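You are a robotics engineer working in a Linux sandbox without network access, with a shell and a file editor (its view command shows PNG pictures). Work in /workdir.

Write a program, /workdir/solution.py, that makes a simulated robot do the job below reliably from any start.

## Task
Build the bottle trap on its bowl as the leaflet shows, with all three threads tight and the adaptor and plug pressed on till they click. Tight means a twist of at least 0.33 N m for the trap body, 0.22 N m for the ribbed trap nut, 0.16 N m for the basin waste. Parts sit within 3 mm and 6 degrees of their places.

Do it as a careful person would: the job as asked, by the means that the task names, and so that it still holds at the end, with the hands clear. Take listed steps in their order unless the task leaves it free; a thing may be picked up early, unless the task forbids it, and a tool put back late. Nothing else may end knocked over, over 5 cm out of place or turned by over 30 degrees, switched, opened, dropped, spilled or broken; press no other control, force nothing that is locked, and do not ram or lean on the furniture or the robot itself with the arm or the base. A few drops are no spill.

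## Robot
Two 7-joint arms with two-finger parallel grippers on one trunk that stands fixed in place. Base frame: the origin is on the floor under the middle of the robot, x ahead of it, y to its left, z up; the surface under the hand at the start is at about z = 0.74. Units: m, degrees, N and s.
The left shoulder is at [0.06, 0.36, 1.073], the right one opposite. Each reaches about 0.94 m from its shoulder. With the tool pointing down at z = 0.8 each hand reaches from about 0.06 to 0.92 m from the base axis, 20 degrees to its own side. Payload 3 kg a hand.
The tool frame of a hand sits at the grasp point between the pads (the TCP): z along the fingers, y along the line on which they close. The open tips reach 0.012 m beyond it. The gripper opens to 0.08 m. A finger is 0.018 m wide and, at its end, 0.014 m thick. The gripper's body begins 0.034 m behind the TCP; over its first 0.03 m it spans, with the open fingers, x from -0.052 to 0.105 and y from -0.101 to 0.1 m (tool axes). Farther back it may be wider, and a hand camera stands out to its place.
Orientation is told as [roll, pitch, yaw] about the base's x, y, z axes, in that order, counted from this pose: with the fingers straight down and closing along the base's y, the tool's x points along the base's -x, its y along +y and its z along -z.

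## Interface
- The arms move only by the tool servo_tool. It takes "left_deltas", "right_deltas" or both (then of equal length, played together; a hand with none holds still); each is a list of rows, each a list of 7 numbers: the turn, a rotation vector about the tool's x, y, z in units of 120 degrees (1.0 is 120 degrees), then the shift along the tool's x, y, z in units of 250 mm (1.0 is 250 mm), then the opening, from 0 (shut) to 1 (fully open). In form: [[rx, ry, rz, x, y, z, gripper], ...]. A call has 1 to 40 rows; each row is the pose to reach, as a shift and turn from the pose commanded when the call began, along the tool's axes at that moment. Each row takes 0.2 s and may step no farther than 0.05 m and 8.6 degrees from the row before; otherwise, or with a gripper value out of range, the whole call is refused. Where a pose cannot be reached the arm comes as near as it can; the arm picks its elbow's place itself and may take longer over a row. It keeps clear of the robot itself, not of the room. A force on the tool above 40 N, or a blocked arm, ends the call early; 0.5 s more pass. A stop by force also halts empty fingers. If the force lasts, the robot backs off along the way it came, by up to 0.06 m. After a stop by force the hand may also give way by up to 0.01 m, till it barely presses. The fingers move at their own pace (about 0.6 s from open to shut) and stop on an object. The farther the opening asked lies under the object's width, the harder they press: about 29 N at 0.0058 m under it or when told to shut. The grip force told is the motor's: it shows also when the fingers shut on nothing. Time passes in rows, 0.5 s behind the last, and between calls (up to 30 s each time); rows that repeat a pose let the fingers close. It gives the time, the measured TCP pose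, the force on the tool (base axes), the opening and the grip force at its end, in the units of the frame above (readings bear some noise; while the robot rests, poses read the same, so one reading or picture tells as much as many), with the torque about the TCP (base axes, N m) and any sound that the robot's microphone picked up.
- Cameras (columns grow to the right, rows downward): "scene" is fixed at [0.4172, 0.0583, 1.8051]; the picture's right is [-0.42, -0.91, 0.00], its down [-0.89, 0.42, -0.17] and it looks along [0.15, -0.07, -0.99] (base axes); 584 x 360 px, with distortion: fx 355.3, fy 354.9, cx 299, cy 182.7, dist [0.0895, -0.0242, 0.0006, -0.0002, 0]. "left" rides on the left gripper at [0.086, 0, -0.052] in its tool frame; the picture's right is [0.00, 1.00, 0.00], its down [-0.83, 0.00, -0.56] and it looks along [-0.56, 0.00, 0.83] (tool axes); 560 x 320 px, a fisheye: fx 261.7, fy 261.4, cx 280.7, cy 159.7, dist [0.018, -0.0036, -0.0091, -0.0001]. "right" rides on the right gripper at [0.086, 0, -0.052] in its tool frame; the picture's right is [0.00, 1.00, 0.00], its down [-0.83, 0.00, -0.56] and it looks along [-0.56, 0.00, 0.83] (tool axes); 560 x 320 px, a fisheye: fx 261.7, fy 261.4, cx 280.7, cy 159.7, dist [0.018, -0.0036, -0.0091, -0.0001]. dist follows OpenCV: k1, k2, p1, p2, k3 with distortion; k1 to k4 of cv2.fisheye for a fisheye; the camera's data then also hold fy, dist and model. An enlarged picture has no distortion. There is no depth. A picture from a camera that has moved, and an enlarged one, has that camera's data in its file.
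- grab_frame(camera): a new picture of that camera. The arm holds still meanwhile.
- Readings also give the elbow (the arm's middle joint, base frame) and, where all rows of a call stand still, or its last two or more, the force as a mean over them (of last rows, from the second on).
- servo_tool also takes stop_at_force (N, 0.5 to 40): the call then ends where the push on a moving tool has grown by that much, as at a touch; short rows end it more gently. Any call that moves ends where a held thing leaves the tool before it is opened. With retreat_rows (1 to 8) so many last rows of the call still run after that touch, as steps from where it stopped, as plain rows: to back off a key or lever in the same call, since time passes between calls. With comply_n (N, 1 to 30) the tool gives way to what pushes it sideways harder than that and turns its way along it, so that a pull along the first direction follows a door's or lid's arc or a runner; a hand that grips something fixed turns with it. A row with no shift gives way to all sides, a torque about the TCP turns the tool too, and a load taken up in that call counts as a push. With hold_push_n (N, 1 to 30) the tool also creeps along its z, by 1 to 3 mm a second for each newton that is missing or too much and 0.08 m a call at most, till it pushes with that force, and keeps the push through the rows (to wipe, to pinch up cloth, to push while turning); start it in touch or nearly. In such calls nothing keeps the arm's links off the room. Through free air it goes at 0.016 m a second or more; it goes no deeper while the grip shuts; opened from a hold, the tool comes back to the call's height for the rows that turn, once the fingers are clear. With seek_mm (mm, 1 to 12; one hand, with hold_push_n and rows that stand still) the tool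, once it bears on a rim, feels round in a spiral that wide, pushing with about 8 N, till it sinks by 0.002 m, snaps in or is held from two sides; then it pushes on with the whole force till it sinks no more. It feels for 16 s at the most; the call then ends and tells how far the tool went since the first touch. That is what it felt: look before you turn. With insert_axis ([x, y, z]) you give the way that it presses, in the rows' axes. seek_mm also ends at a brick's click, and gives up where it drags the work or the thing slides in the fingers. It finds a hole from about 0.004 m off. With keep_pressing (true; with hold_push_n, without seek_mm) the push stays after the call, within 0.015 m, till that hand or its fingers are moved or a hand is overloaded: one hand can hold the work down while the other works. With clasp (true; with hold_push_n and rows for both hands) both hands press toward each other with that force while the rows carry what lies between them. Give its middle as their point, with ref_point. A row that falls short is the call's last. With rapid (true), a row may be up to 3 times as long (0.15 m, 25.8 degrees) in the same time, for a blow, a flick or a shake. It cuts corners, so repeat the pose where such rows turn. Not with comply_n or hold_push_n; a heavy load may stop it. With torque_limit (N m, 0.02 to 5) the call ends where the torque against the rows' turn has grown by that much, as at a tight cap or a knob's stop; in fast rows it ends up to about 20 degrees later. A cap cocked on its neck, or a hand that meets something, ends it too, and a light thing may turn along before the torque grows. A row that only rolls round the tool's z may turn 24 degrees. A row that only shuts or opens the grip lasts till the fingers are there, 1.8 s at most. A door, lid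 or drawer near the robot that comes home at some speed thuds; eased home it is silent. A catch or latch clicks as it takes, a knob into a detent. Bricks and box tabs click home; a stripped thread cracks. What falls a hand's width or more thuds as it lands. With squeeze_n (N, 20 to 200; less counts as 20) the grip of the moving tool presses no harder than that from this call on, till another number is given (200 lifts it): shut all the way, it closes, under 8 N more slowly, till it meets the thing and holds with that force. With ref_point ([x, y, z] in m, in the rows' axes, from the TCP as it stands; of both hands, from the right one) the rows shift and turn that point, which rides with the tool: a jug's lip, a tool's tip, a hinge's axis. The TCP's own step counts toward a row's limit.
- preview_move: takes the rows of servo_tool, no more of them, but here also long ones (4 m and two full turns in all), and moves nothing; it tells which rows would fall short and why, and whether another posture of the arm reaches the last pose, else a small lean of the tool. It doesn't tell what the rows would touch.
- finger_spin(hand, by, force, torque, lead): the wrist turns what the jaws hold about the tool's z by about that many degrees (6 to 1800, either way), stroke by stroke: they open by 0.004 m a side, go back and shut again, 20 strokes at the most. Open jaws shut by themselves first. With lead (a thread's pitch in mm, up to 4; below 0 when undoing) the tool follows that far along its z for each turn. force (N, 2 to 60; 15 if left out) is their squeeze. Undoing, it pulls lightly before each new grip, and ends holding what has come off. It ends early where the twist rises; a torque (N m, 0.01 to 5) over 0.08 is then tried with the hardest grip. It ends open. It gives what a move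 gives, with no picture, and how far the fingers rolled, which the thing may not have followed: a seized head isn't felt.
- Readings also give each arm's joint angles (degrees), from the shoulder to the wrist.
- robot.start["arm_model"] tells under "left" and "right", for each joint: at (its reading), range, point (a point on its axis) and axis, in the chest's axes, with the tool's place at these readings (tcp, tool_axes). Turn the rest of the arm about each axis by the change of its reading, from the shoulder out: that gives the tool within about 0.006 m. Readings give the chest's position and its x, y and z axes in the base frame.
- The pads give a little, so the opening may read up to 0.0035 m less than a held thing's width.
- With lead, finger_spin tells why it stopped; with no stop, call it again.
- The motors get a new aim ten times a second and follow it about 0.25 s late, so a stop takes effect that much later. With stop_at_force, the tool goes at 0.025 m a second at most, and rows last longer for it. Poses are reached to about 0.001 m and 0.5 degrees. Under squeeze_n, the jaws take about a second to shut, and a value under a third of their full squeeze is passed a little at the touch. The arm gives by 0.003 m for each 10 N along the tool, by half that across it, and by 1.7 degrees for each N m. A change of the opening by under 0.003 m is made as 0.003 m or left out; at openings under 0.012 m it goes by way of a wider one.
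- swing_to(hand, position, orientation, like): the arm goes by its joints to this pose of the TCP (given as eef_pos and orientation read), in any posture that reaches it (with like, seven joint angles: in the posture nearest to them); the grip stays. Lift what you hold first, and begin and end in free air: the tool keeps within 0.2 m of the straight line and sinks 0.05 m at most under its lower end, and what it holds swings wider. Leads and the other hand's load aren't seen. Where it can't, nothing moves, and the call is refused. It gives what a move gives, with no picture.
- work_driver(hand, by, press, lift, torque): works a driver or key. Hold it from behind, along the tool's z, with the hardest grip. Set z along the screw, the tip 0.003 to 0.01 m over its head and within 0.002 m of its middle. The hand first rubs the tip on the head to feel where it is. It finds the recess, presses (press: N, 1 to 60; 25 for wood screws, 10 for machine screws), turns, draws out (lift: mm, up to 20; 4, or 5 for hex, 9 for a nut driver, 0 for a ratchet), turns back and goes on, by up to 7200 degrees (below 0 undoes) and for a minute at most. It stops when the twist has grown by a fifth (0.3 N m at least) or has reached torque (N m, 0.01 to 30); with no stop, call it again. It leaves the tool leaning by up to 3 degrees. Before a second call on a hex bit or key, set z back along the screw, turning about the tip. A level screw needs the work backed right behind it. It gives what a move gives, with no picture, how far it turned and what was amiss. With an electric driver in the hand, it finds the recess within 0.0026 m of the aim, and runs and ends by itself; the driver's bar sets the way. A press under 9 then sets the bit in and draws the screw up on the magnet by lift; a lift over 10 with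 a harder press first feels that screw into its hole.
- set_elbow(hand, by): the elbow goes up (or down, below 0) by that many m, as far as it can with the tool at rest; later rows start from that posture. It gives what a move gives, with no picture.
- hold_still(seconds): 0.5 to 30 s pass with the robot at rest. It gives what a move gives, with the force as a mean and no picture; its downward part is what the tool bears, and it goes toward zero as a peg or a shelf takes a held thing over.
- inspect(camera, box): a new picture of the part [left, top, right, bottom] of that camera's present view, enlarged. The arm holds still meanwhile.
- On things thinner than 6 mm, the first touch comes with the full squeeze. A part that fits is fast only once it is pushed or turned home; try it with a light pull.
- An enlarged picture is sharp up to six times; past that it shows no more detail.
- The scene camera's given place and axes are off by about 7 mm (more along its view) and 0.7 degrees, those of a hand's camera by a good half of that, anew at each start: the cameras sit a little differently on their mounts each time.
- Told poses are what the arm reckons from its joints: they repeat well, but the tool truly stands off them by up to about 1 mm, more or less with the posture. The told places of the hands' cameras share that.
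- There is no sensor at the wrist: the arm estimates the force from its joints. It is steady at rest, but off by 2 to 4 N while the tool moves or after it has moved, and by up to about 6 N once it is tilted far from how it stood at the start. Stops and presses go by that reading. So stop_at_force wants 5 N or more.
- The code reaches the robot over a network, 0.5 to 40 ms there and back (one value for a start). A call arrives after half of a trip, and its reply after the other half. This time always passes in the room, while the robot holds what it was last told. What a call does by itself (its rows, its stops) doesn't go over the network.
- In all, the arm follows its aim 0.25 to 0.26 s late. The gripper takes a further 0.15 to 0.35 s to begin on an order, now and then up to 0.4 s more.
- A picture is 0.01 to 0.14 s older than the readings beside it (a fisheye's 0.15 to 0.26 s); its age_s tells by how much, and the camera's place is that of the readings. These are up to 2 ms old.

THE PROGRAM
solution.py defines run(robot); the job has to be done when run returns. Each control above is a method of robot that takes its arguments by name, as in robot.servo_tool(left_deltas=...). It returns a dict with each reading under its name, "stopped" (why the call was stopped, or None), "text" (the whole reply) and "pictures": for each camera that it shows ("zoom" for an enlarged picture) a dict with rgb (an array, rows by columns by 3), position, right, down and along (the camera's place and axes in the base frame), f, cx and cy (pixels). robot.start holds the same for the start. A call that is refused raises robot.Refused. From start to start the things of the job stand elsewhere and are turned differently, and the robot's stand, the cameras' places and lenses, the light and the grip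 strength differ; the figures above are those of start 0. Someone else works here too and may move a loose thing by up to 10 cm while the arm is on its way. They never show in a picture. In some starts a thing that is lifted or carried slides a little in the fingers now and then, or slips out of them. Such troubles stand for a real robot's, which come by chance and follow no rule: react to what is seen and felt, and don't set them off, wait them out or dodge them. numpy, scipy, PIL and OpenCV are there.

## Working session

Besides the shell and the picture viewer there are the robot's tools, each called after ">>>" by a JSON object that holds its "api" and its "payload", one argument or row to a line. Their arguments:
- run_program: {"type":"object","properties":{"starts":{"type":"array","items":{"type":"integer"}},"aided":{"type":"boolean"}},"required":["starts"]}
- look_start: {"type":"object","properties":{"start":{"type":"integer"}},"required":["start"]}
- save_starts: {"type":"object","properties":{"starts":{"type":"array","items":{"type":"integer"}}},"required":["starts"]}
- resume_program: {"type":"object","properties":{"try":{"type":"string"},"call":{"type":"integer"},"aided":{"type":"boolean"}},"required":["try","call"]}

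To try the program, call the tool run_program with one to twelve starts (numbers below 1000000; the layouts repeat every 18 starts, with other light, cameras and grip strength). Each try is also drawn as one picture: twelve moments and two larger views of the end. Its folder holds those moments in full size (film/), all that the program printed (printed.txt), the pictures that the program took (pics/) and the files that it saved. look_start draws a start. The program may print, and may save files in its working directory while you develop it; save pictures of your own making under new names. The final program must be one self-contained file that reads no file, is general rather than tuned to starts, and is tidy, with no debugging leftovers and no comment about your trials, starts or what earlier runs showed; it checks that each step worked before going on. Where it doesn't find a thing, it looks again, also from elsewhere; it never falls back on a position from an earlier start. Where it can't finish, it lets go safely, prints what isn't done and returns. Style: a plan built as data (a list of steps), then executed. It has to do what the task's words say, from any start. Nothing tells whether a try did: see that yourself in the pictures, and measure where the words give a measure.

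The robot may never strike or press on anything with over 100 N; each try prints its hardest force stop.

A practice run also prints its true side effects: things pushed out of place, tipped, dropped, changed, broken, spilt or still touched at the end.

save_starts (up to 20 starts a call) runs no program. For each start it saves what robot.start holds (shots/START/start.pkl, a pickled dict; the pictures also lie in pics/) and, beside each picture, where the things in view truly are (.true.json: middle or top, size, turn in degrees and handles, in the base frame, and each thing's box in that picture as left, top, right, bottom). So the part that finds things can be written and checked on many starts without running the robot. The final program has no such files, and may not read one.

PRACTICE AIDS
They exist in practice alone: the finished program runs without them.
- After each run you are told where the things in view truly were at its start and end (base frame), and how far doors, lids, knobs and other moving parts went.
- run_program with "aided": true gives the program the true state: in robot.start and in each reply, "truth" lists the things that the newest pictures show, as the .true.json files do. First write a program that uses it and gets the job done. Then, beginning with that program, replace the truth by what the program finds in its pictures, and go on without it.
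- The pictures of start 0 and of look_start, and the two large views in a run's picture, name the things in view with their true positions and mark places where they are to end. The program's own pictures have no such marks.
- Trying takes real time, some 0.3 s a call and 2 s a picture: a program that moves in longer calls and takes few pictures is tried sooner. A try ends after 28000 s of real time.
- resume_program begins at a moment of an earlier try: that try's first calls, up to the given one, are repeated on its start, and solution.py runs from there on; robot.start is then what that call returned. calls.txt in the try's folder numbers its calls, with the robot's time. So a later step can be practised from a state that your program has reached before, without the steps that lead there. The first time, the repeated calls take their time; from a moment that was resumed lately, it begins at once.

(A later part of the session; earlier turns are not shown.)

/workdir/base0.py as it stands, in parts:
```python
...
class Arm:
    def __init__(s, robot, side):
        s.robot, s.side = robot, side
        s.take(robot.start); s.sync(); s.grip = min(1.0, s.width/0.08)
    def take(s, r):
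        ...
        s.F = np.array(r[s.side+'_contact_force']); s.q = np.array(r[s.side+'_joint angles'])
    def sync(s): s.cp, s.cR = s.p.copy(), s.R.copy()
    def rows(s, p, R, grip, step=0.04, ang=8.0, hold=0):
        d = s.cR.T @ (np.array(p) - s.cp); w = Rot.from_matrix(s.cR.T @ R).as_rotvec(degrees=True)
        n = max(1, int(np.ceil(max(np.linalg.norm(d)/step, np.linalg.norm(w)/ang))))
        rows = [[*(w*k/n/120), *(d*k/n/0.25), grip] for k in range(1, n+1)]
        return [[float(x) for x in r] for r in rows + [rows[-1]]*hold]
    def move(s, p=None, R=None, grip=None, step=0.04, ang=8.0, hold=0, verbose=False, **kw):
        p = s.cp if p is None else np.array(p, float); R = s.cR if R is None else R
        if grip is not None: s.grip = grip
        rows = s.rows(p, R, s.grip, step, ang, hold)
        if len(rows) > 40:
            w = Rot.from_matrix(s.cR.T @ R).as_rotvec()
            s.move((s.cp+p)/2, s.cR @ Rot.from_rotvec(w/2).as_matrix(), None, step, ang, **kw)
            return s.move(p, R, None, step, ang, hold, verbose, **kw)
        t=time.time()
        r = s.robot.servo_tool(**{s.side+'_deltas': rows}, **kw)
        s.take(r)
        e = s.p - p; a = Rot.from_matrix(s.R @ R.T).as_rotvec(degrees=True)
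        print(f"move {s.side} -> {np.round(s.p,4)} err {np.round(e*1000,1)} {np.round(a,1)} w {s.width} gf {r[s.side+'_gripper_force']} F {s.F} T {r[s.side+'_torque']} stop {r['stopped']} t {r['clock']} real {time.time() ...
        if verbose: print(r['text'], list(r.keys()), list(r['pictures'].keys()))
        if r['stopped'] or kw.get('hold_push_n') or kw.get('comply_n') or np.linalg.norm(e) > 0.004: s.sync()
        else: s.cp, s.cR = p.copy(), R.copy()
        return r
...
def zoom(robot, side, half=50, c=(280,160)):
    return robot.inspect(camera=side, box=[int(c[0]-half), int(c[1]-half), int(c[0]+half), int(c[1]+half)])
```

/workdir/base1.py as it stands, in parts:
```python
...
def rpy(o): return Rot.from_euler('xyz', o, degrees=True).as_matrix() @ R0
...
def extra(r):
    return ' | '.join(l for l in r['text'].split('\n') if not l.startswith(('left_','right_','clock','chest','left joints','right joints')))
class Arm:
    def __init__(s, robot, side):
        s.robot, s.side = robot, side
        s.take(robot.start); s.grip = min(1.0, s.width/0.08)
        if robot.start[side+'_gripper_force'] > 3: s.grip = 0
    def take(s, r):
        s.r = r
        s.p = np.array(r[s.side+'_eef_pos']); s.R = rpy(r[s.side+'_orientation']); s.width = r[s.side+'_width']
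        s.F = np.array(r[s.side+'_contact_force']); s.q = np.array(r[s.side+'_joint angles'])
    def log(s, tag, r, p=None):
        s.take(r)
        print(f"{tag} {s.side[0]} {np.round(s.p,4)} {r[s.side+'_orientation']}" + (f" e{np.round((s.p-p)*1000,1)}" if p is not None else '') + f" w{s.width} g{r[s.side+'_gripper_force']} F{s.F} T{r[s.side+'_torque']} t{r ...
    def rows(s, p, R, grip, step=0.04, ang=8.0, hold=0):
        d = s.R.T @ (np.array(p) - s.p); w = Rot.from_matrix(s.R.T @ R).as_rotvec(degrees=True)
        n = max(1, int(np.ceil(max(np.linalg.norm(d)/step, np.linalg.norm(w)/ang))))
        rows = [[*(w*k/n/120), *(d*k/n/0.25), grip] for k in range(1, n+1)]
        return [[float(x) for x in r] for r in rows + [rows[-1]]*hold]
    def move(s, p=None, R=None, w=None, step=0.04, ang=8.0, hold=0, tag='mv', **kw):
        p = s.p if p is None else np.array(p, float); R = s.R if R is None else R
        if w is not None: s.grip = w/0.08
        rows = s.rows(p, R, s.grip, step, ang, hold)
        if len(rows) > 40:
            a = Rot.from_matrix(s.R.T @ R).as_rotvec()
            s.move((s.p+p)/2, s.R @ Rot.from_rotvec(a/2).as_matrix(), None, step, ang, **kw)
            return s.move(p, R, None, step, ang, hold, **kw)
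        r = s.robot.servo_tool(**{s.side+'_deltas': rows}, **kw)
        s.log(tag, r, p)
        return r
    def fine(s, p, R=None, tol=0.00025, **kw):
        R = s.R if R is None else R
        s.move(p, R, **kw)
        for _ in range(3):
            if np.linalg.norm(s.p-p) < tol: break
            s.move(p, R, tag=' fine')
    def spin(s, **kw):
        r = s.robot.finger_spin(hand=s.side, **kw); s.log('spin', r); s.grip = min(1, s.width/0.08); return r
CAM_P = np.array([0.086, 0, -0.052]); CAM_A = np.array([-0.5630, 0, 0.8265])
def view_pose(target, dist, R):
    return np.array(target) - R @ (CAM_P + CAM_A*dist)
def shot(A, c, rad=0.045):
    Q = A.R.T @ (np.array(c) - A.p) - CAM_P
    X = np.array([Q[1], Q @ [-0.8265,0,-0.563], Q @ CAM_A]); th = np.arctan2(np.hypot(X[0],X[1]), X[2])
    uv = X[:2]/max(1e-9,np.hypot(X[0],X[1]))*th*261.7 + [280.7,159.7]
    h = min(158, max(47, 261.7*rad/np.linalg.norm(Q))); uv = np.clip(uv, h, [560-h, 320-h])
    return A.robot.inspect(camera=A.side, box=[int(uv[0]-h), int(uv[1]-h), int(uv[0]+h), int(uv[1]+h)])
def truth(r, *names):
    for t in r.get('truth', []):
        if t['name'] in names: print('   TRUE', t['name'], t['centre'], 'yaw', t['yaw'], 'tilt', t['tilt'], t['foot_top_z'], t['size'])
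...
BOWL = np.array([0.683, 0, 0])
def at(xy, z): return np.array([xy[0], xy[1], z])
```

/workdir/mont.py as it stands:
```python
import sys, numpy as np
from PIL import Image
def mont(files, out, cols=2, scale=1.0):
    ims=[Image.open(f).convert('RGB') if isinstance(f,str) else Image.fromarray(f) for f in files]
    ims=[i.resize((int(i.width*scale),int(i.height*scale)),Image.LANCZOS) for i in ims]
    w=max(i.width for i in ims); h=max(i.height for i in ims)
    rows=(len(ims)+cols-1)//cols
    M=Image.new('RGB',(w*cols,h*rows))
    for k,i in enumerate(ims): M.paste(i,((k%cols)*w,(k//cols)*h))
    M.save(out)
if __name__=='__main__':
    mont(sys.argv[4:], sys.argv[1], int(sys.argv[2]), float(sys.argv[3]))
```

View /workdir/view/a.png

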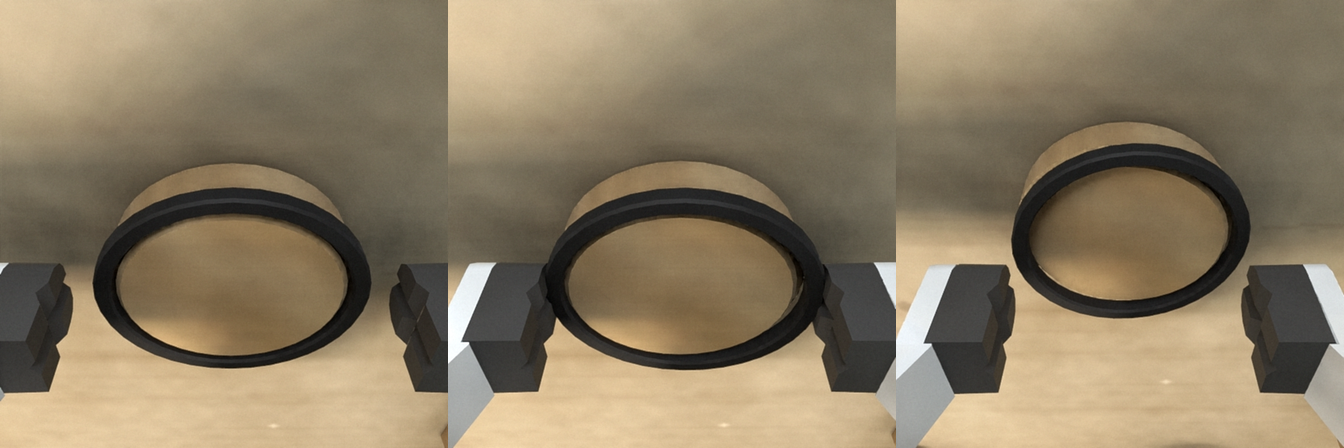

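>>> {"api": "run_program", "payload": {
  "starts": [0],
  "aided": true
}}

```text
start 0: the program ran to its end; ended at 55 s after 33 calls; force stops 0; side effects: none; picture: runs/007_start0/film.png
truly, at the start (base frame, m): bowl seal middle [0.573, 0.25, 0.763], turned -90.0 degrees; dip tube middle [0.592, -0.042, 0.776], turned -77.0 degrees; inlet pipe middle [0.672, 0.113, 0.796], turned -77.0 degrees; cone seal middle [0.573, -0.15, 0.763], turned -90.0 degrees; slip ring middle [0.743, 0.15, 0.763], turned -90.0 degrees; trap body middle [0.637, -0.354, 0.778], turned -26.0 degrees; ribbed trap nut middle [0.769, -0.125, 0.762], turned -84.0 degrees; waste adaptor middle [0.654, -0.247, 0.77], turned 133.0 degrees; basin waste middle [0.753, 0.272, 0.776], turned -96.0 degrees; click plug middle [0.551, 0.383, 0.769], turned 106.0 degrees; trap bowl middle [0.683, 0.0, 0.778], turned -90.0 degrees; bottle trap board middle [0.648, 0.0, 0.759], turned -90.0 degrees
truly, at the end (base frame, m): bowl seal middle [0.573, 0.25, 0.763], turned -90.0 degrees; dip tube middle [0.592, -0.042, 0.776], turned -77.0 degrees; inlet pipe middle [0.672, 0.113, 0.796], turned -77.0 degrees; cone seal middle [0.573, -0.15, 0.763], turned -90.0 degrees; slip ring middle [0.743, 0.15, 0.763], turned -90.0 degrees; trap body middle [0.637, -0.354, 0.778], turned -26.0 degrees; ribbed trap nut middle [0.769, -0.125, 0.762], turned -84.0 degrees; waste adaptor middle [0.654, -0.247, 0.77], turned 133.0 degrees; basin waste middle [0.753, 0.272, 0.776], turned -96.0 degrees; click plug middle [0.551, 0.383, 0.769], turned 106.0 degrees; trap bowl middle [0.683, 0.0, 0.778], turned -90.0 degrees; bottle trap board middle [0.648, 0.0, 0.759], turned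 -90.0 degrees; bottle trap leaflet middle [0.936, -0.086, 0.873], turned -93.0 degrees; mosaic border board middle [0.607, 0.0, 0.55], turned -90.0 degrees
 [ 0.  0. 20.] err [-0.5 -0.3  0. ] [0.0, 0.0, 0.0] [-0.4 -0.1 -0.5]
   still [-0.2  0.  -0.3] [0.0, 0.0, 0.0] [-0.9 -0.7  0.3]
   still [-0.2  0.  -0.3] [0.0, 0.0, 0.0] [-0.9 -0.6  0.3]
 [0. 0. 0.] err [ 0.3  0.3 -0.3] [0.0, 0.0, 0.0] [ 0.1  0.1 -0.2]
   still [0.3 0.1 0.1] [0.0, 0.0, 0.0] [-0.1  0.2 -0.4]
   still [0.3 0.1 0.1] [0.0, 0.0, 0.0] [-0.2  0.2 -0.3]
 [0.3 0.  0. ] err [0.  0.1 0.1] [0.0, 0.0, 0.0] [-0.1  0.2 -0.4]
 [0.6 0.  0. ] err [-0.3  0.1  0.1] [0.0, 0.0, 0.0] [-0.1  0.2 -0.4]
 [0.9 0.  0. ] err [ 0.3 -0.5  0. ] [0.0, 0.0, 0.0] [-0.3  0.6 -0.7]
 [1.2 0.  0. ] err [ 0.  -0.5  0.1] [0.0, 0.0, 0.0] [-0.3  0.6 -0.7]
 [1.5 0.  0. ] err [-0.3 -0.5  0.1] [0.0, 0.0, 0.0] [-0.3  0.6 -0.7]
 [1.8 0.  0. ] err [ 0.3  0.  -0.1] [0.0, 0.0, 0.0] [-0.7 -0.3 -0.1]
 [ 1.8 -0.3  0. ] err [0.1 0.1 0.2] [0.0, 0.0, 0.0] [-0.6  0.   0.2]
 [ 1.8 -0.6  0. ] err [0.  0.4 0.1] [0.0, 0.0, 0.0] [-0.4  0.2  0.2]
 [ 1.8 -0.9  0. ] err [-0.3 -0.1  0.1] [0.0, 0.0, 0.0] [-0.2  0.2 -0.1]
 [ 1.8 -1.2  0. ] err [-0.3  0.1  0.1] [0.0, 0.0, 0.0] [-0.4  0.2 -0.1]
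 [ 1.8 -1.5  0. ] err [-0.3  0.5  0.1] [0.0, 0.0, 0.0] [-0.3  0.3  0. ]
 [ 1.8 -1.8  0. ] err [ 0.2 -0.5  0.2] [0.0, 0.0, 0.0] [-0.9  0.8 -0.5]
 [ 1.8 -1.8  0. ] err [ 0.2 -0.5  0.2] [0.0, 0.0, 0.0] [-1.   0.7 -0.6]
 [ 1.8 -1.8  0. ] err [ 0.2 -0.5  0.2] [0.0, 0.0, 0.0] [-0.9  0.8 -0.5]
 [ 1.8 -1.8  0. ] err [ 0.2 -0.5  0.2] [0.0, 0.0, 0.0] [-0.9  0.6 -0.6]
 [ 1.8 -1.8 -2. ] err [ 0.2 -0.5  0. ] [0.0, 0.0, 0.0] [-0.6  0.  -0.2]
 [ 1.8 -1.8 -4. ] err [ 0.3 -0.5  0. ] [0.0, 0.0, 0.0] [-0.7 -0.6 -1. ]
 [ 1.8 -1.8 -6. ] err [ 0.2 -0.4  0.1] [0.0, 0.0, 0.0] [-0.4 -0.1 -0.2]
 [ 1.8 -1.8 -8. ] err [ 0.4 -0.4  0. ] [0.0, 0.0, 0.0] [-0.6 -0.3  0.2]
 [ 1.8 -1.8 -6. ] err [ 0.2 -0.1  0.1] [0.0, 0.0, 0.0] [-0.7 -1.   0.3]
   still [ 0.3 -0.1  0.1] [0.0, 0.0, 0.0] [-0.6 -1.   0.2]
 [ 1.8 -1.8 -4. ] err [ 0.2 -0.3  0.1] [0.0, 0.0, 0.0] [-0.2 -0.5 -1.6]
   still [ 0.2 -0.3  0.1] [0.0, 0.0, 0.0] [-0.1 -0.5 -1.6]
 [ 1.8 -1.8 -2. ] err [ 0.2 -0.2  0. ] [0.0, 0.0, 0.0] [ 0.  -0.8 -1.2]
   still [ 0.2 -0.2  0. ] [0.0, 0.0, 0.0] [ 0.  -0.8 -1.3]
 [ 1.8 -1.8  0. ] err [ 0.3 -0.2  0.2] [0.0, 0.0, 0.0] [-0.3 -0.6 -0.4]
   still [ 0.3 -0.2  0.2] [0.0, 0.0, 0.0] [-0.3 -0.7 -0.4]
```

```bash
cd /workdir
python3 - <<'EOF'
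s=open('base1.py').read()
s=s.replace("""        s.take(robot.start); s.grip""","""        s.take(robot.start); s.sync(); s.grip""")
s=s.replace("""    def log(s,""","""    def sync(s): s.cp, s.cR = s.p.copy(), s.R.copy()
    def log(s,""")
s=s.replace("d = s.R.T @ (np.array(p) - s.p); w = Rot.from_matrix(s.R.T @ R)","d = s.cR.T @ (np.array(p) - s.cp); w = Rot.from_matrix(s.cR.T @ R)")
s=s.replace("p = s.p if p is None else np.array(p, float); R = s.R if R is None else R","p = s.cp if p is None else np.array(p, float); R = s.cR if R is None else R")
s=s.replace("a = Rot.from_matrix(s.R.T @ R)","a = Rot.from_matrix(s.cR.T @ R)").replace("s.move((s.p+p)/2, s.R @","s.move((s.cp+p)/2, s.cR @")
s=s.replace("""        s.log(tag, r, p)
""","""        s.log(tag, r, p)
        if 'now the measured' in r['text'] or r['stopped'] or kw.get('hold_push_n') or kw.get('comply_n'): s.sync()
        else: s.cp, s.cR = p.copy(), R.copy()
""")
s=s.replace("s.grip = min(1, s.width/0.08); return r","s.grip = min(1, s.width/0.08); s.sync(); return r")
s=s[:s.index("    def fine")]+s[s.index("    def spin"):]
open('base1.py','w').write(s)
EOF
cat base1.py - > solution.py <<'EOF'
def run(robot):
    R = Arm(robot, 'right'); L = Arm(robot, 'left')
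    Rw = rpy([0,-30,40])
    R.move(view_pose(at(BOWL,.81), .33, Rw), Rw)
    s = [0.573,0.25]
    L.move(at(s,.85), D, w=.068)
    L.move(at(s,.769), D)
    for w in (.058,.054,.051):
        L.move(w=w, hold=1, tag='grip')
    L.move(at(s,.80), D, step=.01)
    truth(shot(L, L.p-[0,0,.01]), 'bowl seal')
    L.move(at(s,.87), D)
    L.move(at(BOWL,.87), D)
    L.move(at(BOWL,.822), D)
    truth(shot(L, L.p-[0,0,.01]), 'bowl seal'); shot(R, at(BOWL,.80))
    L.move(at(BOWL,.798), D, step=.003, stop_at_force=6)
    truth(shot(L, L.p-[0,0,.01]), 'bowl seal'); shot(R, at(BOWL,.80))
    L.move(w=.066, hold=1)
    L.move(at(BOWL,.87), D)
    truth(shot(L, at(BOWL,.80)), 'bowl seal'); shot(R, at(BOWL,.80))
    L.move([.55,.3,1.0], D, w=.06)
    s = [.592,-.042]
    R.move(at(s,.92), D, w=.06)
    Rw = rpy([0,-30,-40])
    L.move(view_pose(at(BOWL,.83), .36, Rw), Rw)
    R.move(at(s,.80), D)
    R.move(w=0, hold=2, tag='grip', squeeze_n=20)
    R.move(at(s,.87), D)
    R.move(at(BOWL,.87), D)
    truth(shot(R, R.p-[0,0,.02]), 'dip tube'); shot(L, R.p)
    R.move(at(BOWL,.83), D)
    R.move(at(BOWL,.81), D, step=.003, stop_at_force=6)
    R.move(w=.05, hold=1)
    R.move(at(BOWL,.89), D)
    truth(shot(R, at(BOWL,.80)), 'dip tube', 'bowl seal'); shot(L, at(BOWL,.80))
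EOF
cat > last.sh <<'EOF'
d=$(ls -d /workdir/runs/* | tail -1); cols=${1:-4}; sc=${2:-0.7}; from=${3:-1}; n=${4:-100}
python3 /workdir/mont.py /workdir/view/a.png $cols $sc $(ls $d/pics/*zoom.png | tail -n +$from | head -$n); echo $d
EOF
```

```text
(no output)
```

>>> {"api": "run_program", "payload": {
  "starts": [0],
  "aided": true
}}

```text
start 0: the program ran to its end; ended at 37 s after 35 calls; force stops 0; side effects: none; picture: runs/008_start0/film.png
truly, at the start (base frame, m): bowl seal middle [0.573, 0.25, 0.763], turned -90.0 degrees; dip tube middle [0.592, -0.042, 0.776], turned -77.0 degrees; inlet pipe middle [0.672, 0.113, 0.796], turned -77.0 degrees; cone seal middle [0.573, -0.15, 0.763], turned -90.0 degrees; slip ring middle [0.743, 0.15, 0.763], turned -90.0 degrees; trap body middle [0.637, -0.354, 0.778], turned -26.0 degrees; ribbed trap nut middle [0.769, -0.125, 0.762], turned -84.0 degrees; waste adaptor middle [0.654, -0.247, 0.77], turned 133.0 degrees; basin waste middle [0.753, 0.272, 0.776], turned -96.0 degrees; click plug middle [0.551, 0.383, 0.769], turned 106.0 degrees; trap bowl middle [0.683, 0.0, 0.778], turned -90.0 degrees; bottle trap board middle [0.648, 0.0, 0.759], turned -90.0 degrees
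truly, at the end (base frame, m): bowl seal middle [0.574, 0.25, 0.763], turned -90.0 degrees; dip tube middle [0.683, -0.001, 0.796], turned -77.0 degrees; inlet pipe middle [0.672, 0.113, 0.796], turned -77.0 degrees; cone seal middle [0.573, -0.15, 0.763], turned -90.0 degrees; slip ring middle [0.743, 0.15, 0.763], turned -90.0 degrees; trap body middle [0.637, -0.354, 0.778], turned -26.0 degrees; ribbed trap nut middle [0.769, -0.125, 0.762], turned -84.0 degrees; waste adaptor middle [0.654, -0.247, 0.77], turned 133.0 degrees; basin waste middle [0.753, 0.272, 0.776], turned -95.0 degrees; click plug middle [0.551, 0.383, 0.769], turned 106.0 degrees; trap bowl middle [0.683, 0.0, 0.778], turned -90.0 degrees; bottle trap board middle [0.648, 0.0, 0.759], turned -90.0 degrees; bottle trap leaflet middle [0.936, -0.086, 0.873], turned -93.0 degrees
truly, parts that move: bench leaf turns from 0 (shut) to 90 (open) degrees: -0 at the start, -0 to -0 on the way, -0 at the end
[0.0, 0.1, 0.0] e[-0.2 -0.1  6.6] w0.0506 g0.0 F[-0.3 -0.1  0.8] T[0.09, -0.17, 0.08] t17.9 stopped in row 8 (left hand): the force on the tool changed by as much as was asked; the commanded pose now lies on the row's line, as far along as the tool got
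   TRUE bowl seal [0.574, 0.25, 0.763] yaw -90.0 tilt 4 [0.759, 0.767] [0.055, 0.055, 0.004]
mv l [ 0.6828 -0.0001  0.8045] [0.0, 0.1, 0.0] e[ 0.   0.  -0.1] w0.0655 g0.0 F[-0.1 -0.1  0. ] T[0.05, -0.14, 0.1] t19.3 
mv l [ 0.6829 -0.0002  0.8701] [-0.1, -0.1, 0.0] e[-0.1 -0.2  0.1] w0.0655 g0.0 F[-0.7 -0.7 -0.6] T[0.17, -0.06, -0.02] t20.2 
   TRUE bowl seal [0.574, 0.25, 0.763] yaw -90.0 tilt 4 [0.759, 0.767] [0.055, 0.055, 0.004]
mv l [0.5487 0.3002 0.9996] [-0.2, -0.3, 0.0] e[-1.3  0.2 -0.4] w0.0596 g0.1 F[ 0.  -0.3 -0.4] T[0.18, -0.17, 0.02] t22.5 
mv r [ 0.5915 -0.0425  0.9205] [-0.1, 0.4, -0.3] e[-0.5 -0.5  0.5] w0.06 g0.2 F[ 2.  -0.5  0.3] T[0.21, 0.17, -0.14] t24.5 
mv l [0.5111 0.1443 0.9838] [0.1, -30.2, -40.1] e[-0.4  0.4 -0.5] w0.0596 g0.1 F[-0.3 -0.1 -0.3] T[0.28, -0.09, 0.05] t26.4 
mv r [ 0.5918 -0.0419  0.8004] [0.0, 0.2, -0.1] e[-0.2  0.1  0.4] w0.06 g0.0 F[ 3.7  2.2 -1.1] T[-0.13, 0.25, 0.0] t27.5 
grip r [ 0.5916 -0.042   0.8001] [0.0, 0.3, -0.1] e[-0.4  0.   0.1] w0.0313 g18.0 F[ 3.8  1.7 -1.4] T[-0.12, 0.29, 0.04] t29.7 
mv r [ 0.5918 -0.0429  0.8699] [0.0, 0.3, -0.1] e[-0.2 -0.9 -0.1] w0.0313 g18.2 F[ 2.1  0.9 -2.6] T[0.01, 0.24, 0.04] t30.6 
mv r [ 0.6829 -0.0009  0.8704] [0.0, 0.3, -0.1] e[-0.1 -0.9  0.4] w0.0313 g18.1 F[ 0.7 -2.1 -2.2] T[0.31, 0.09, 0.02] t31.7 
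   TRUE dip tube [0.683, -0.001, 0.846] yaw -77.0 tilt 0 [0.822, 0.87] [0.046, 0.046, 0.048]
mv r [ 0.6835 -0.001   0.8298] [0.0, 0.3, -0.1] e[ 0.5 -1.  -0.2] w0.0313 g18.4 F[0.8 0.6 0. ] T[-0.03, 0.01, -0.18] t32.7 
mv r [ 0.6837 -0.0002  0.8201] [0.0, 0.2, 0.0] e[ 0.7 -0.2 10.1] w0.0313 g18.2 F[-0.2  1.3  0.2] T[-0.05, -0.11, 0.01] t34.4 stopped in row 6 (right hand): the force on the tool changed by as much as was asked; the commanded pose now lies on the row's line, as far along as the tool got
mv r [ 0.6835 -0.0012  0.8201] [0.0, 0.3, 0.0] e[-0.2 -1.   0. ] w0.0504 g0.1 F[ 0.6  2.2 -0.3] T[-0.13, 0.03, 0.0] t35.7 
mv r [ 0.6821 -0.0003  0.8896] [-0.3, -0.1, -0.1] e[-0.9 -0.3 -0.4] w0.0504 g0.0 F[ 2.   0.8 -0.2] T[0.14, 0.18, 0.08] t36.6 
   TRUE bowl seal [0.574, 0.25, 0.763] yaw -90.0 tilt 4 [0.759, 0.767] [0.055, 0.055, 0.004]
   TRUE dip tube [0.683, -0.001, 0.796] yaw -77.0 tilt 0 [0.772, 0.82] [0.046, 0.046, 0.048]
```

```bash
cd /workdir; bash last.sh 4 0.75; head -22 runs/008*/printed.txt
```

```text
/workdir/runs/008_start0
mv r [ 0.5316 -0.127   0.9519] [0.0, -30.0, 40.0] e[-0.6 -0.5  0.6] w0.08 g0.1 F[ 0.5  0.3 -2.5] T[0.18, 0.2, 0.04] t2.0 
mv l [0.5729 0.2495 0.85  ] [0.1, 0.1, 0.0] e[-0.1 -0.5  0. ] w0.0681 g0.0 F[-0.7 -0.8  0.1] T[0.16, -0.04, 0.12] t3.9 
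mv l [0.5732 0.2495 0.7695] [0.0, 0.0, 0.0] e[ 0.2 -0.5  0.5] w0.0681 g0.0 F[-0.4 -0.8  0.1] T[0.08, -0.07, -0.05] t5.0 
grip l [0.5731 0.2494 0.7693] [0.0, 0.0, 0.0] e[ 0.1 -0.6  0.3] w0.058 g0.0 F[-0.1 -0.6  0.1] T[0.09, -0.05, 0.07] t6.2 
grip l [0.5731 0.2496 0.7694] [0.0, 0.0, 0.0] e[ 0.1 -0.4  0.4] w0.055 g3.4 F[-0.3 -0.8  0. ] T[0.04, -0.08, 0.02] t7.9 
grip l [0.5731 0.2496 0.7694] [0.0, 0.0, 0.0] e[ 0.1 -0.4  0.4] w0.0545 g17.1 F[-0.3 -0.9  0. ] T[0.05, -0.08, 0.02] t9.2 
mv l [0.573  0.2496 0.7882] [0.1, 0.1, 0.0] e[  0.   -0.4 -11.8] w0.0506 g0.1 F[ 0.5  0.5 -0.9] T[0.08, -0.08, -0.09] t10.1 stopped in row 3 (left hand): the held thing left the tool; the commanded pose is now the measured one
   TRUE bowl seal [0.574, 0.25, 0.765] yaw -90.0 tilt 5 [0.76, 0.769] [0.055, 0.055, 0.004]
mv l [0.5726 0.2498 0.87  ] [0.1, 0.0, 0.0] e[-0.4 -0.2  0. ] w0.0506 g0.0 F[-0.3  0.2  0. ] T[0.05, -0.19, -0.06] t11.3 
mv l [0.6829 0.0001 0.8707] [0.1, 0.1, 0.0] e[-0.1  0.1  0.7] w0.0506 g0.0 F[-0.6 -0.6 -0.8] T[0.14, -0.17, 0.04] t13.9 
mv l [ 0.6825 -0.0001  0.822 ] [0.1, 0.1, 0.0] e[-0.5 -0.1  0. ] w0.0506 g0.1 F[0.1 0.  0.7] T[-0.02, 0.17, 0.12] t15.6 
   TRUE bowl seal [0.574, 0.25, 0.763] yaw -90.0 tilt 4 [0.759, 0.767] [0.055, 0.055, 0.004]
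mv l [ 0.6828 -0.0001  0.8046] [0.0, 0.1, 0.0] e[-0.2 -0.1  6.6] w0.0506 g0.0 F[-0.3 -0.1  0.8] T[0.09, -0.17, 0.08] t17.9 stopped in row 8 (left hand): the force on the tool changed by as much as was asked; the commanded pose now lies on the row's line, as far along as the tool got
   TRUE bowl seal [0.574, 0.25, 0.763] yaw -90.0 tilt 4 [0.759, 0.767] [0.055, 0.055, 0.004]
mv l [ 0.6828 -0.0001  0.8045] [0.0, 0.1, 0.0] e[ 0.   0.  -0.1] w0.0655 g0.0 F[-0.1 -0.1  0. ] T[0.05, -0.14, 0.1] t19.3 
mv l [ 0.6829 -0.0002  0.8701] [-0.1, -0.1, 0.0] e[-0.1 -0.2  0.1] w0.0655 g0.0 F[-0.7 -0.7 -0.6] T[0.17, -0.06, -0.02] t20.2 
   TRUE bowl seal [0.574, 0.25, 0.763] yaw -90.0 tilt 4 [0.759, 0.767] [0.055, 0.055, 0.004]
mv l [0.5487 0.3002 0.9996] [-0.2, -0.3, 0.0] e[-1.3  0.2 -0.4] w0.0596 g0.1 F[ 0.  -0.3 -0.4] T[0.18, -0.17, 0.02] t22.5 
mv r [ 0.5915 -0.0425  0.9205] [-0.1, 0.4, -0.3] e[-0.5 -0.5  0.5] w0.06 g0.2 F[ 2.  -0.5  0.3] T[0.21, 0.17, -0.14] t24.5 
mv l [0.5111 0.1443 0.9838] [0.1, -30.2, -40.1] e[-0.4  0.4 -0.5] w0.0596 g0.1 F[-0.3 -0.1 -0.3] T[0.28, -0.09, 0.05] t26.4 
mv r [ 0.5918 -0.0419  0.8004] [0.0, 0.2, -0.1] e[-0.2  0.1  0.4] w0.06 g0.0 F[ 3.7  2.2 -1.1] T[-0.13, 0.25, 0.0] t27.5 
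grip r [ 0.5916 -0.042   0.8001] [0.0, 0.3, -0.1] e[-0.4  0.   0.1] w0.0313 g18.0 F[ 3.8  1.7 -1.4] T[-0.12, 0.29, 0.04] t29.7 
```

View /workdir/view/a.png

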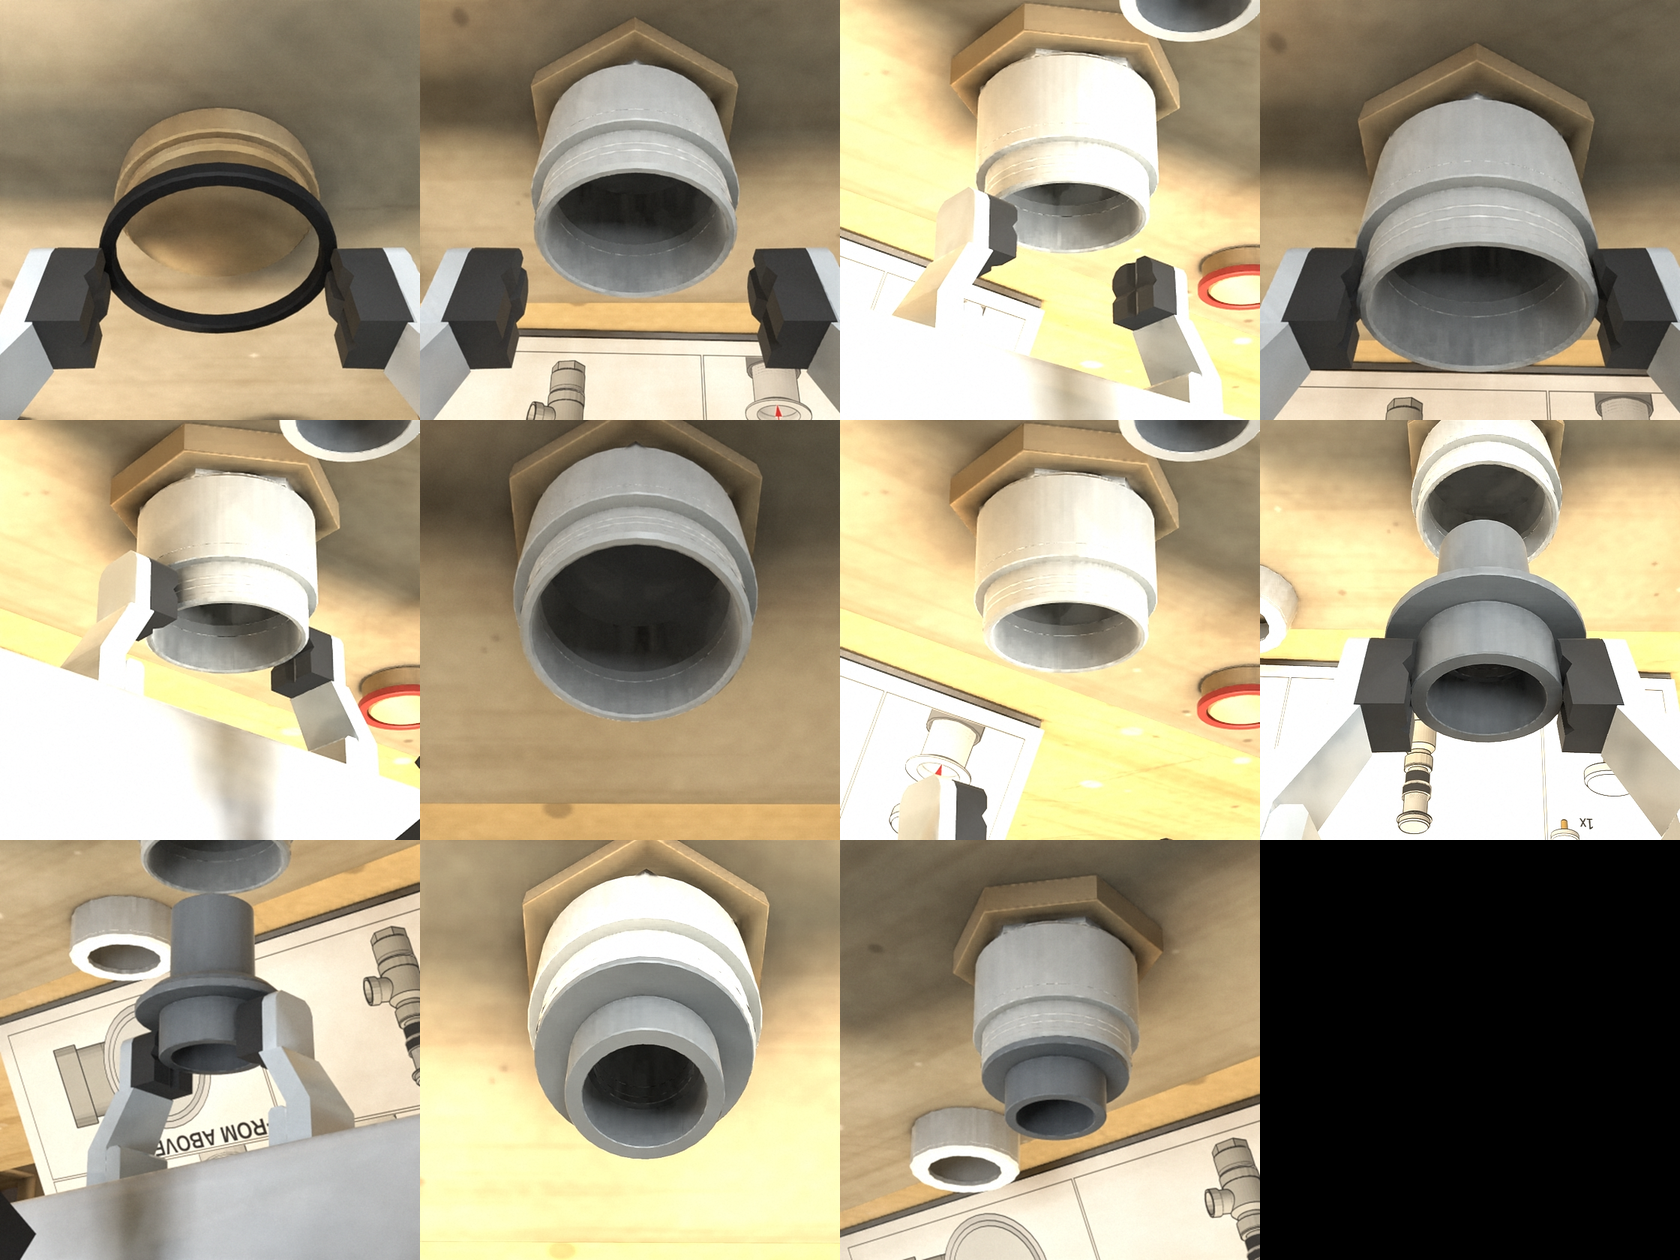

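```bash
cd /workdir; python3 - <<'EOF'
s=open('base1.py').read()
s=s.replace("""        if 'now the measured' in r['text'] or r['stopped'] or kw.get('hold_push_n') or kw.get('comply_n'): s.sync()
""","""        if "on the row's line" in r['text']:
            d = p - s.cp; s.cp = s.cp + d * ((s.p - s.cp) @ d) / (d @ d)
        elif 'now the measured' in r['text'] or r['stopped'] or kw.get('hold_push_n') or kw.get('comply_n'): s.sync()
""")
s=s.replace("""return ' | '.join(l for l in r['text'].split('\\n') if not l.startswith(('left_','right_','clock','chest','left joints','right joints')))""",
"""t = ' | '.join(l for l in r['text'].split('\\n') if not l.startswith(('left_','right_','clock','chest','left joints','right joints')))
    return t.replace("the force on the tool changed by as much as was asked; the commanded pose now lies on the row's line, as far along as the tool got", 'TOUCH')""")
open('base1.py','w').write(s)
EOF
cat base1.py - > solution.py <<'EOF'
def run(robot):
    L = Arm(robot, 'left')
    s = [0.573,0.25]
    L.move(at(s,.85), D, w=.068)
    for z,w in ((.7665,.0535),(.7665,.052),(.770,.0535)):
        L.move(at(s,z), D, w=.068)
        L.move(w=w, hold=2, tag='grip')
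        for k in range(4):
            L.move(L.cp+[0,0,.003], D, hold=3)
        truth(shot(L, L.p-[0,0,.005], .035), 'bowl seal')
        L.move(at(s,z), D, step=.004)
        L.move(w=.068, hold=1)
        L.move(at(s,.79))
        truth(shot(L, at(s,.763), .035), 'bowl seal')
EOF
```

```text
(no output)
```

>>> {"api": "run_program", "payload": {
  "starts": [0],
  "aided": true
}}

```text
start 0: the program ran to its end; ended at 33 s after 34 calls; force stops 0; side effects: none; picture: runs/009_start0/film.png
truly, at the start (base frame, m): bowl seal middle [0.573, 0.25, 0.763], turned -90.0 degrees; dip tube middle [0.592, -0.042, 0.776], turned -77.0 degrees; inlet pipe middle [0.672, 0.113, 0.796], turned -77.0 degrees; cone seal middle [0.573, -0.15, 0.763], turned -90.0 degrees; slip ring middle [0.743, 0.15, 0.763], turned -90.0 degrees; trap body middle [0.637, -0.354, 0.778], turned -26.0 degrees; ribbed trap nut middle [0.769, -0.125, 0.762], turned -84.0 degrees; waste adaptor middle [0.654, -0.247, 0.77], turned 133.0 degrees; basin waste middle [0.753, 0.272, 0.776], turned -96.0 degrees; click plug middle [0.551, 0.383, 0.769], turned 106.0 degrees; trap bowl middle [0.683, 0.0, 0.778], turned -90.0 degrees; bottle trap board middle [0.648, 0.0, 0.759], turned -90.0 degrees
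truly, at the end (base frame, m): bowl seal middle [0.573, 0.25, 0.763], turned -90.0 degrees; dip tube middle [0.592, -0.042, 0.776], turned -77.0 degrees; inlet pipe middle [0.672, 0.113, 0.796], turned -77.0 degrees; cone seal middle [0.573, -0.15, 0.763], turned -90.0 degrees; slip ring middle [0.743, 0.15, 0.763], turned -90.0 degrees; trap body middle [0.637, -0.354, 0.778], turned -26.0 degrees; ribbed trap nut middle [0.769, -0.125, 0.762], turned -84.0 degrees; waste adaptor middle [0.654, -0.247, 0.77], turned 133.0 degrees; basin waste middle [0.753, 0.272, 0.776], turned -96.0 degrees; click plug middle [0.551, 0.383, 0.769], turned 106.0 degrees; bottle trap board middle [0.648, 0.0, 0.759], turned -90.0 degrees; trap bowl middle [0.683, 0.0, 0.778], turned -90.0 degrees; mosaic border board middle [0.607, 0.0, 0.55], turned -90.0 degrees
v l [0.5726 0.2497 0.7722] [0.1, -0.3, -0.1] e[ 0.   0.  -0.1] w0.0619 g0.0 F[-1.3 -0.7 -1.3] T[0.13, -0.31, -0.26] t16.8 stopped in row 2 (left hand): the held thing left the tool; the commanded pose is now the measured one
mv l [0.5724 0.2499 0.7744] [0.1, -0.2, 0.0] e[-0.2  0.2 -0.8] w0.0527 g3.2 F[-0.4 -0.3 -4. ] T[0.09, -0.25, -0.15] t18.1 
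mv l [0.5728 0.2494 0.7781] [0.1, -0.2, 0.0] e[ 0.2 -0.3 -0.1] w0.0522 g1.7 F[ 0.1 -0.6 -0.3] T[-0.03, -0.14, -0.05] t19.1 stopped in row 4 (left hand): the held thing left the tool; the commanded pose is now the measured one
   TRUE bowl seal [0.573, 0.25, 0.765] yaw -90.0 tilt 1 [0.762, 0.767] [0.055, 0.055, 0.004]
mv l [0.5734 0.2498 0.7683] [-0.1, -0.4, -0.1] e[ 0.4 -0.2  1.8] w0.0538 g6.3 F[-0.5 -2.8  3.9] T[-0.06, -0.14, 0.17] t20.3 
mv l [0.5734 0.25   0.7682] [-0.1, -0.4, -0.1] e[0.4 0.  1.7] w0.0683 g0.0 F[-0.5 -1.   0.5] T[0.03, -0.14, 0.14] t21.8 
mv l [0.5727 0.2499 0.7898] [0.1, 0.1, -0.1] e[-0.3 -0.1 -0.2] w0.0683 g0.0 F[-0.4  0.3 -1. ] T[0.1, -0.08, 0.0] t22.5 
   TRUE bowl seal [0.573, 0.25, 0.763] yaw -90.0 tilt 0 [0.761, 0.765] [0.055, 0.055, 0.004]
mv l [0.5731 0.2502 0.7704] [0.1, 0.1, -0.1] e[0.1 0.2 0.4] w0.0683 g0.1 F[ 0.9 -0.2  1. ] T[-0.07, 0.03, 0.08] t23.3 
grip l [0.5729 0.2502 0.7701] [0.1, 0.1, -0.1] e[-0.1  0.2  0.1] w0.0547 g3.8 F[ 0.8 -0.1  0.4] T[0.0, -0.06, 0.03] t24.8 
mv l [0.5729 0.2501 0.7723] [0.1, 0.1, -0.1] e[-0.1  0.1 -0.7] w0.0547 g4.2 F[0.1 1.  0.4] T[-0.07, -0.08, -0.17] t26.1 
mv l [0.5728 0.2503 0.7759] [0.1, 0.1, -0.1] e[-0.2  0.3 -0.1] w0.0545 g3.9 F[-0.5  0.5 -1. ] T[0.08, -0.13, -0.17] t27.4 
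mv l [0.5726 0.2501 0.7788] [0.1, 0.1, -0.1] e[-0.4  0.1 -0.2] w0.0534 g0.1 F[0.1 0.1 0. ] T[0.05, -0.01, -0.4] t28.2 stopped in row 3 (left hand): the held thing left the tool; the commanded pose is now the measured one
mv l [0.5727 0.2503 0.7816] [0.1, 0.1, -0.1] e[ 0.1  0.2 -0.2] w0.0534 g0.0 F[ 0.4  0.4 -0.7] T[-0.05, 0.03, -0.2] t29.5 
   TRUE bowl seal [0.573, 0.25, 0.763] yaw -90.0 tilt 0 [0.761, 0.765] [0.055, 0.055, 0.004]
mv l [0.573  0.2501 0.777 ] [0.0, 0.0, -0.1] e[0.  0.1 7. ] w0.0534 g0.1 F[-6.5  3.4 16.8] T[0.04, 0.12, 0.11] t30.6 
mv l [0.5731 0.25   0.7771] [0.0, 0.1, -0.1] e[0.1 0.  7.1] w0.0683 g0.1 F[ 0.5 -0.7 -0.6] T[0.28, 0.03, 0.13] t32.2 
mv l [0.5727 0.2499 0.7897] [0.0, 0.1, -0.1] e[-0.3 -0.1 -0.3] w0.0683 g0.0 F[ 0.7 -1.  -1.8] T[0.16, -0.02, -0.33] t33.0 
   TRUE bowl seal [0.573, 0.25, 0.763] yaw -90.0 tilt 0 [0.761, 0.765] [0.055, 0.055, 0.004]
```

```bash
cd /workdir; bash last.sh 3 0.75; head -20 runs/009*/printed.txt
```

```text
/workdir/runs/009_start0
mv l [0.5729 0.2498 0.8502] [0.1, 0.1, 0.0] e[-0.1 -0.2  0.2] w0.0681 g0.0 F[-0.1 -0.1  0.2] T[0.1, 0.07, -0.01] t1.9 
mv l [0.5739 0.2496 0.7666] [0.0, 0.0, -0.1] e[ 0.9 -0.4  0.1] w0.0681 g0.0 F[-0.2  0.   0.2] T[0.04, -0.06, 0.05] t3.0 
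grip l [0.5729 0.2497 0.7666] [0.0, -0.1, -0.1] e[-0.1 -0.3  0.1] w0.0547 g5.6 F[0.  0.2 0. ] T[0.04, 0.09, 0.04] t4.8 
mv l [0.5728 0.2498 0.7695] [0.0, 0.0, -0.1] e[-0.2 -0.2  0. ] w0.0538 g3.2 F[-0.5  0.  -0.2] T[0.1, -0.12, -0.32] t5.5 stopped in row 3 (left hand): the held thing left the tool; the commanded pose is now the measured one
mv l [0.5724 0.2497 0.7725] [0.0, 0.0, -0.1] e[-0.4 -0.1  0. ] w0.0524 g25.8 F[-1.4  0.1 -1.2] T[-0.01, -0.15, -0.13] t6.4 stopped in row 3 (left hand): the held thing left the tool; the commanded pose is now the measured one
mv l [0.5728 0.2494 0.7753] [-0.2, -0.1, -0.1] e[ 0.4 -0.3 -0.2] w0.0538 g0.1 F[ 0.5  0.5 -1.5] T[0.16, -0.06, -0.1] t7.7 
mv l [0.5726 0.2495 0.778 ] [-0.3, 0.0, -0.1] e[ 0.2 -0.2 -0.5] w0.0531 g0.1 F[-0.5  0.1 -1.4] T[0.11, -0.15, -0.05] t9.0 
   TRUE bowl seal [0.573, 0.25, 0.763] yaw -90.0 tilt 0 [0.761, 0.765] [0.055, 0.055, 0.004]
mv l [0.5725 0.2494 0.7771] [-0.1, -0.2, -0.1] e[-0.5 -0.6 10.6] w0.0534 g0.1 F[-10.7   0.3  23.9] T[0.17, -0.09, 0.14] t10.4 
mv l [0.5725 0.2495 0.7763] [-0.2, 0.0, 0.0] e[-0.5 -0.5  9.8] w0.0683 g0.0 F[-1.2 -1.   0.2] T[0.11, -0.22, 0.05] t12.0 
mv l [0.5727 0.25   0.7894] [-0.2, 0.0, 0.0] e[-0.3  0.  -0.6] w0.0683 g0.0 F[-0.2  0.3 -1.8] T[0.13, -0.16, -0.06] t12.7 
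   TRUE bowl seal [0.573, 0.25, 0.763] yaw -90.0 tilt 0 [0.761, 0.765] [0.055, 0.055, 0.004]
mv l [0.5736 0.2499 0.7671] [-0.2, 0.0, 0.0] e[ 0.6 -0.1  0.6] w0.0683 g0.0 F[-0.5 -0.6  0.4] T[0.13, -0.14, 0.07] t13.4 
grip l [0.5723 0.2499 0.7665] [0.1, -0.3, -0.1] e[-0.7 -0.1  0. ] w0.0545 g11.4 F[ 0.5 -0.5 -0.5] T[0.12, -0.16, 0.03] t15.2 
mv l [0.5726 0.2497 0.7693] [0.1, -0.2, -0.1] e[-0.4 -0.3 -0.2] w0.0522 g5.3 F[ 0.3 -1.7 -2.7] T[-0.01, 0.07, -0.19] t16.0 stopped in row 3 (left hand): the held thing left the tool; the commanded pose is now the measured one
mv l [0.5726 0.2497 0.7722] [0.1, -0.3, -0.1] e[ 0.   0.  -0.1] w0.0619 g0.0 F[-1.3 -0.7 -1.3] T[0.13, -0.31, -0.26] t16.8 stopped in row 2 (left hand): the held thing left the tool; the commanded pose is now the measured one
mv l [0.5724 0.2499 0.7744] [0.1, -0.2, 0.0] e[-0.2  0.2 -0.8] w0.0527 g3.2 F[-0.4 -0.3 -4. ] T[0.09, -0.25, -0.15] t18.1 
mv l [0.5728 0.2494 0.7781] [0.1, -0.2, 0.0] e[ 0.2 -0.3 -0.1] w0.0522 g1.7 F[ 0.1 -0.6 -0.3] T[-0.03, -0.14, -0.05] t19.1 stopped in row 4 (left hand): the held thing left the tool; the commanded pose is now the measured one
   TRUE bowl seal [0.573, 0.25, 0.765] yaw -90.0 tilt 1 [0.762, 0.767] [0.055, 0.055, 0.004]
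mv l [0.5734 0.2498 0.7683] [-0.1, -0.4, -0.1] e[ 0.4 -0.2  1.8] w0.0538 g6.3 F[-0.5 -2.8  3.9] T[-0.06, -0.14, 0.17] t20.3 
```

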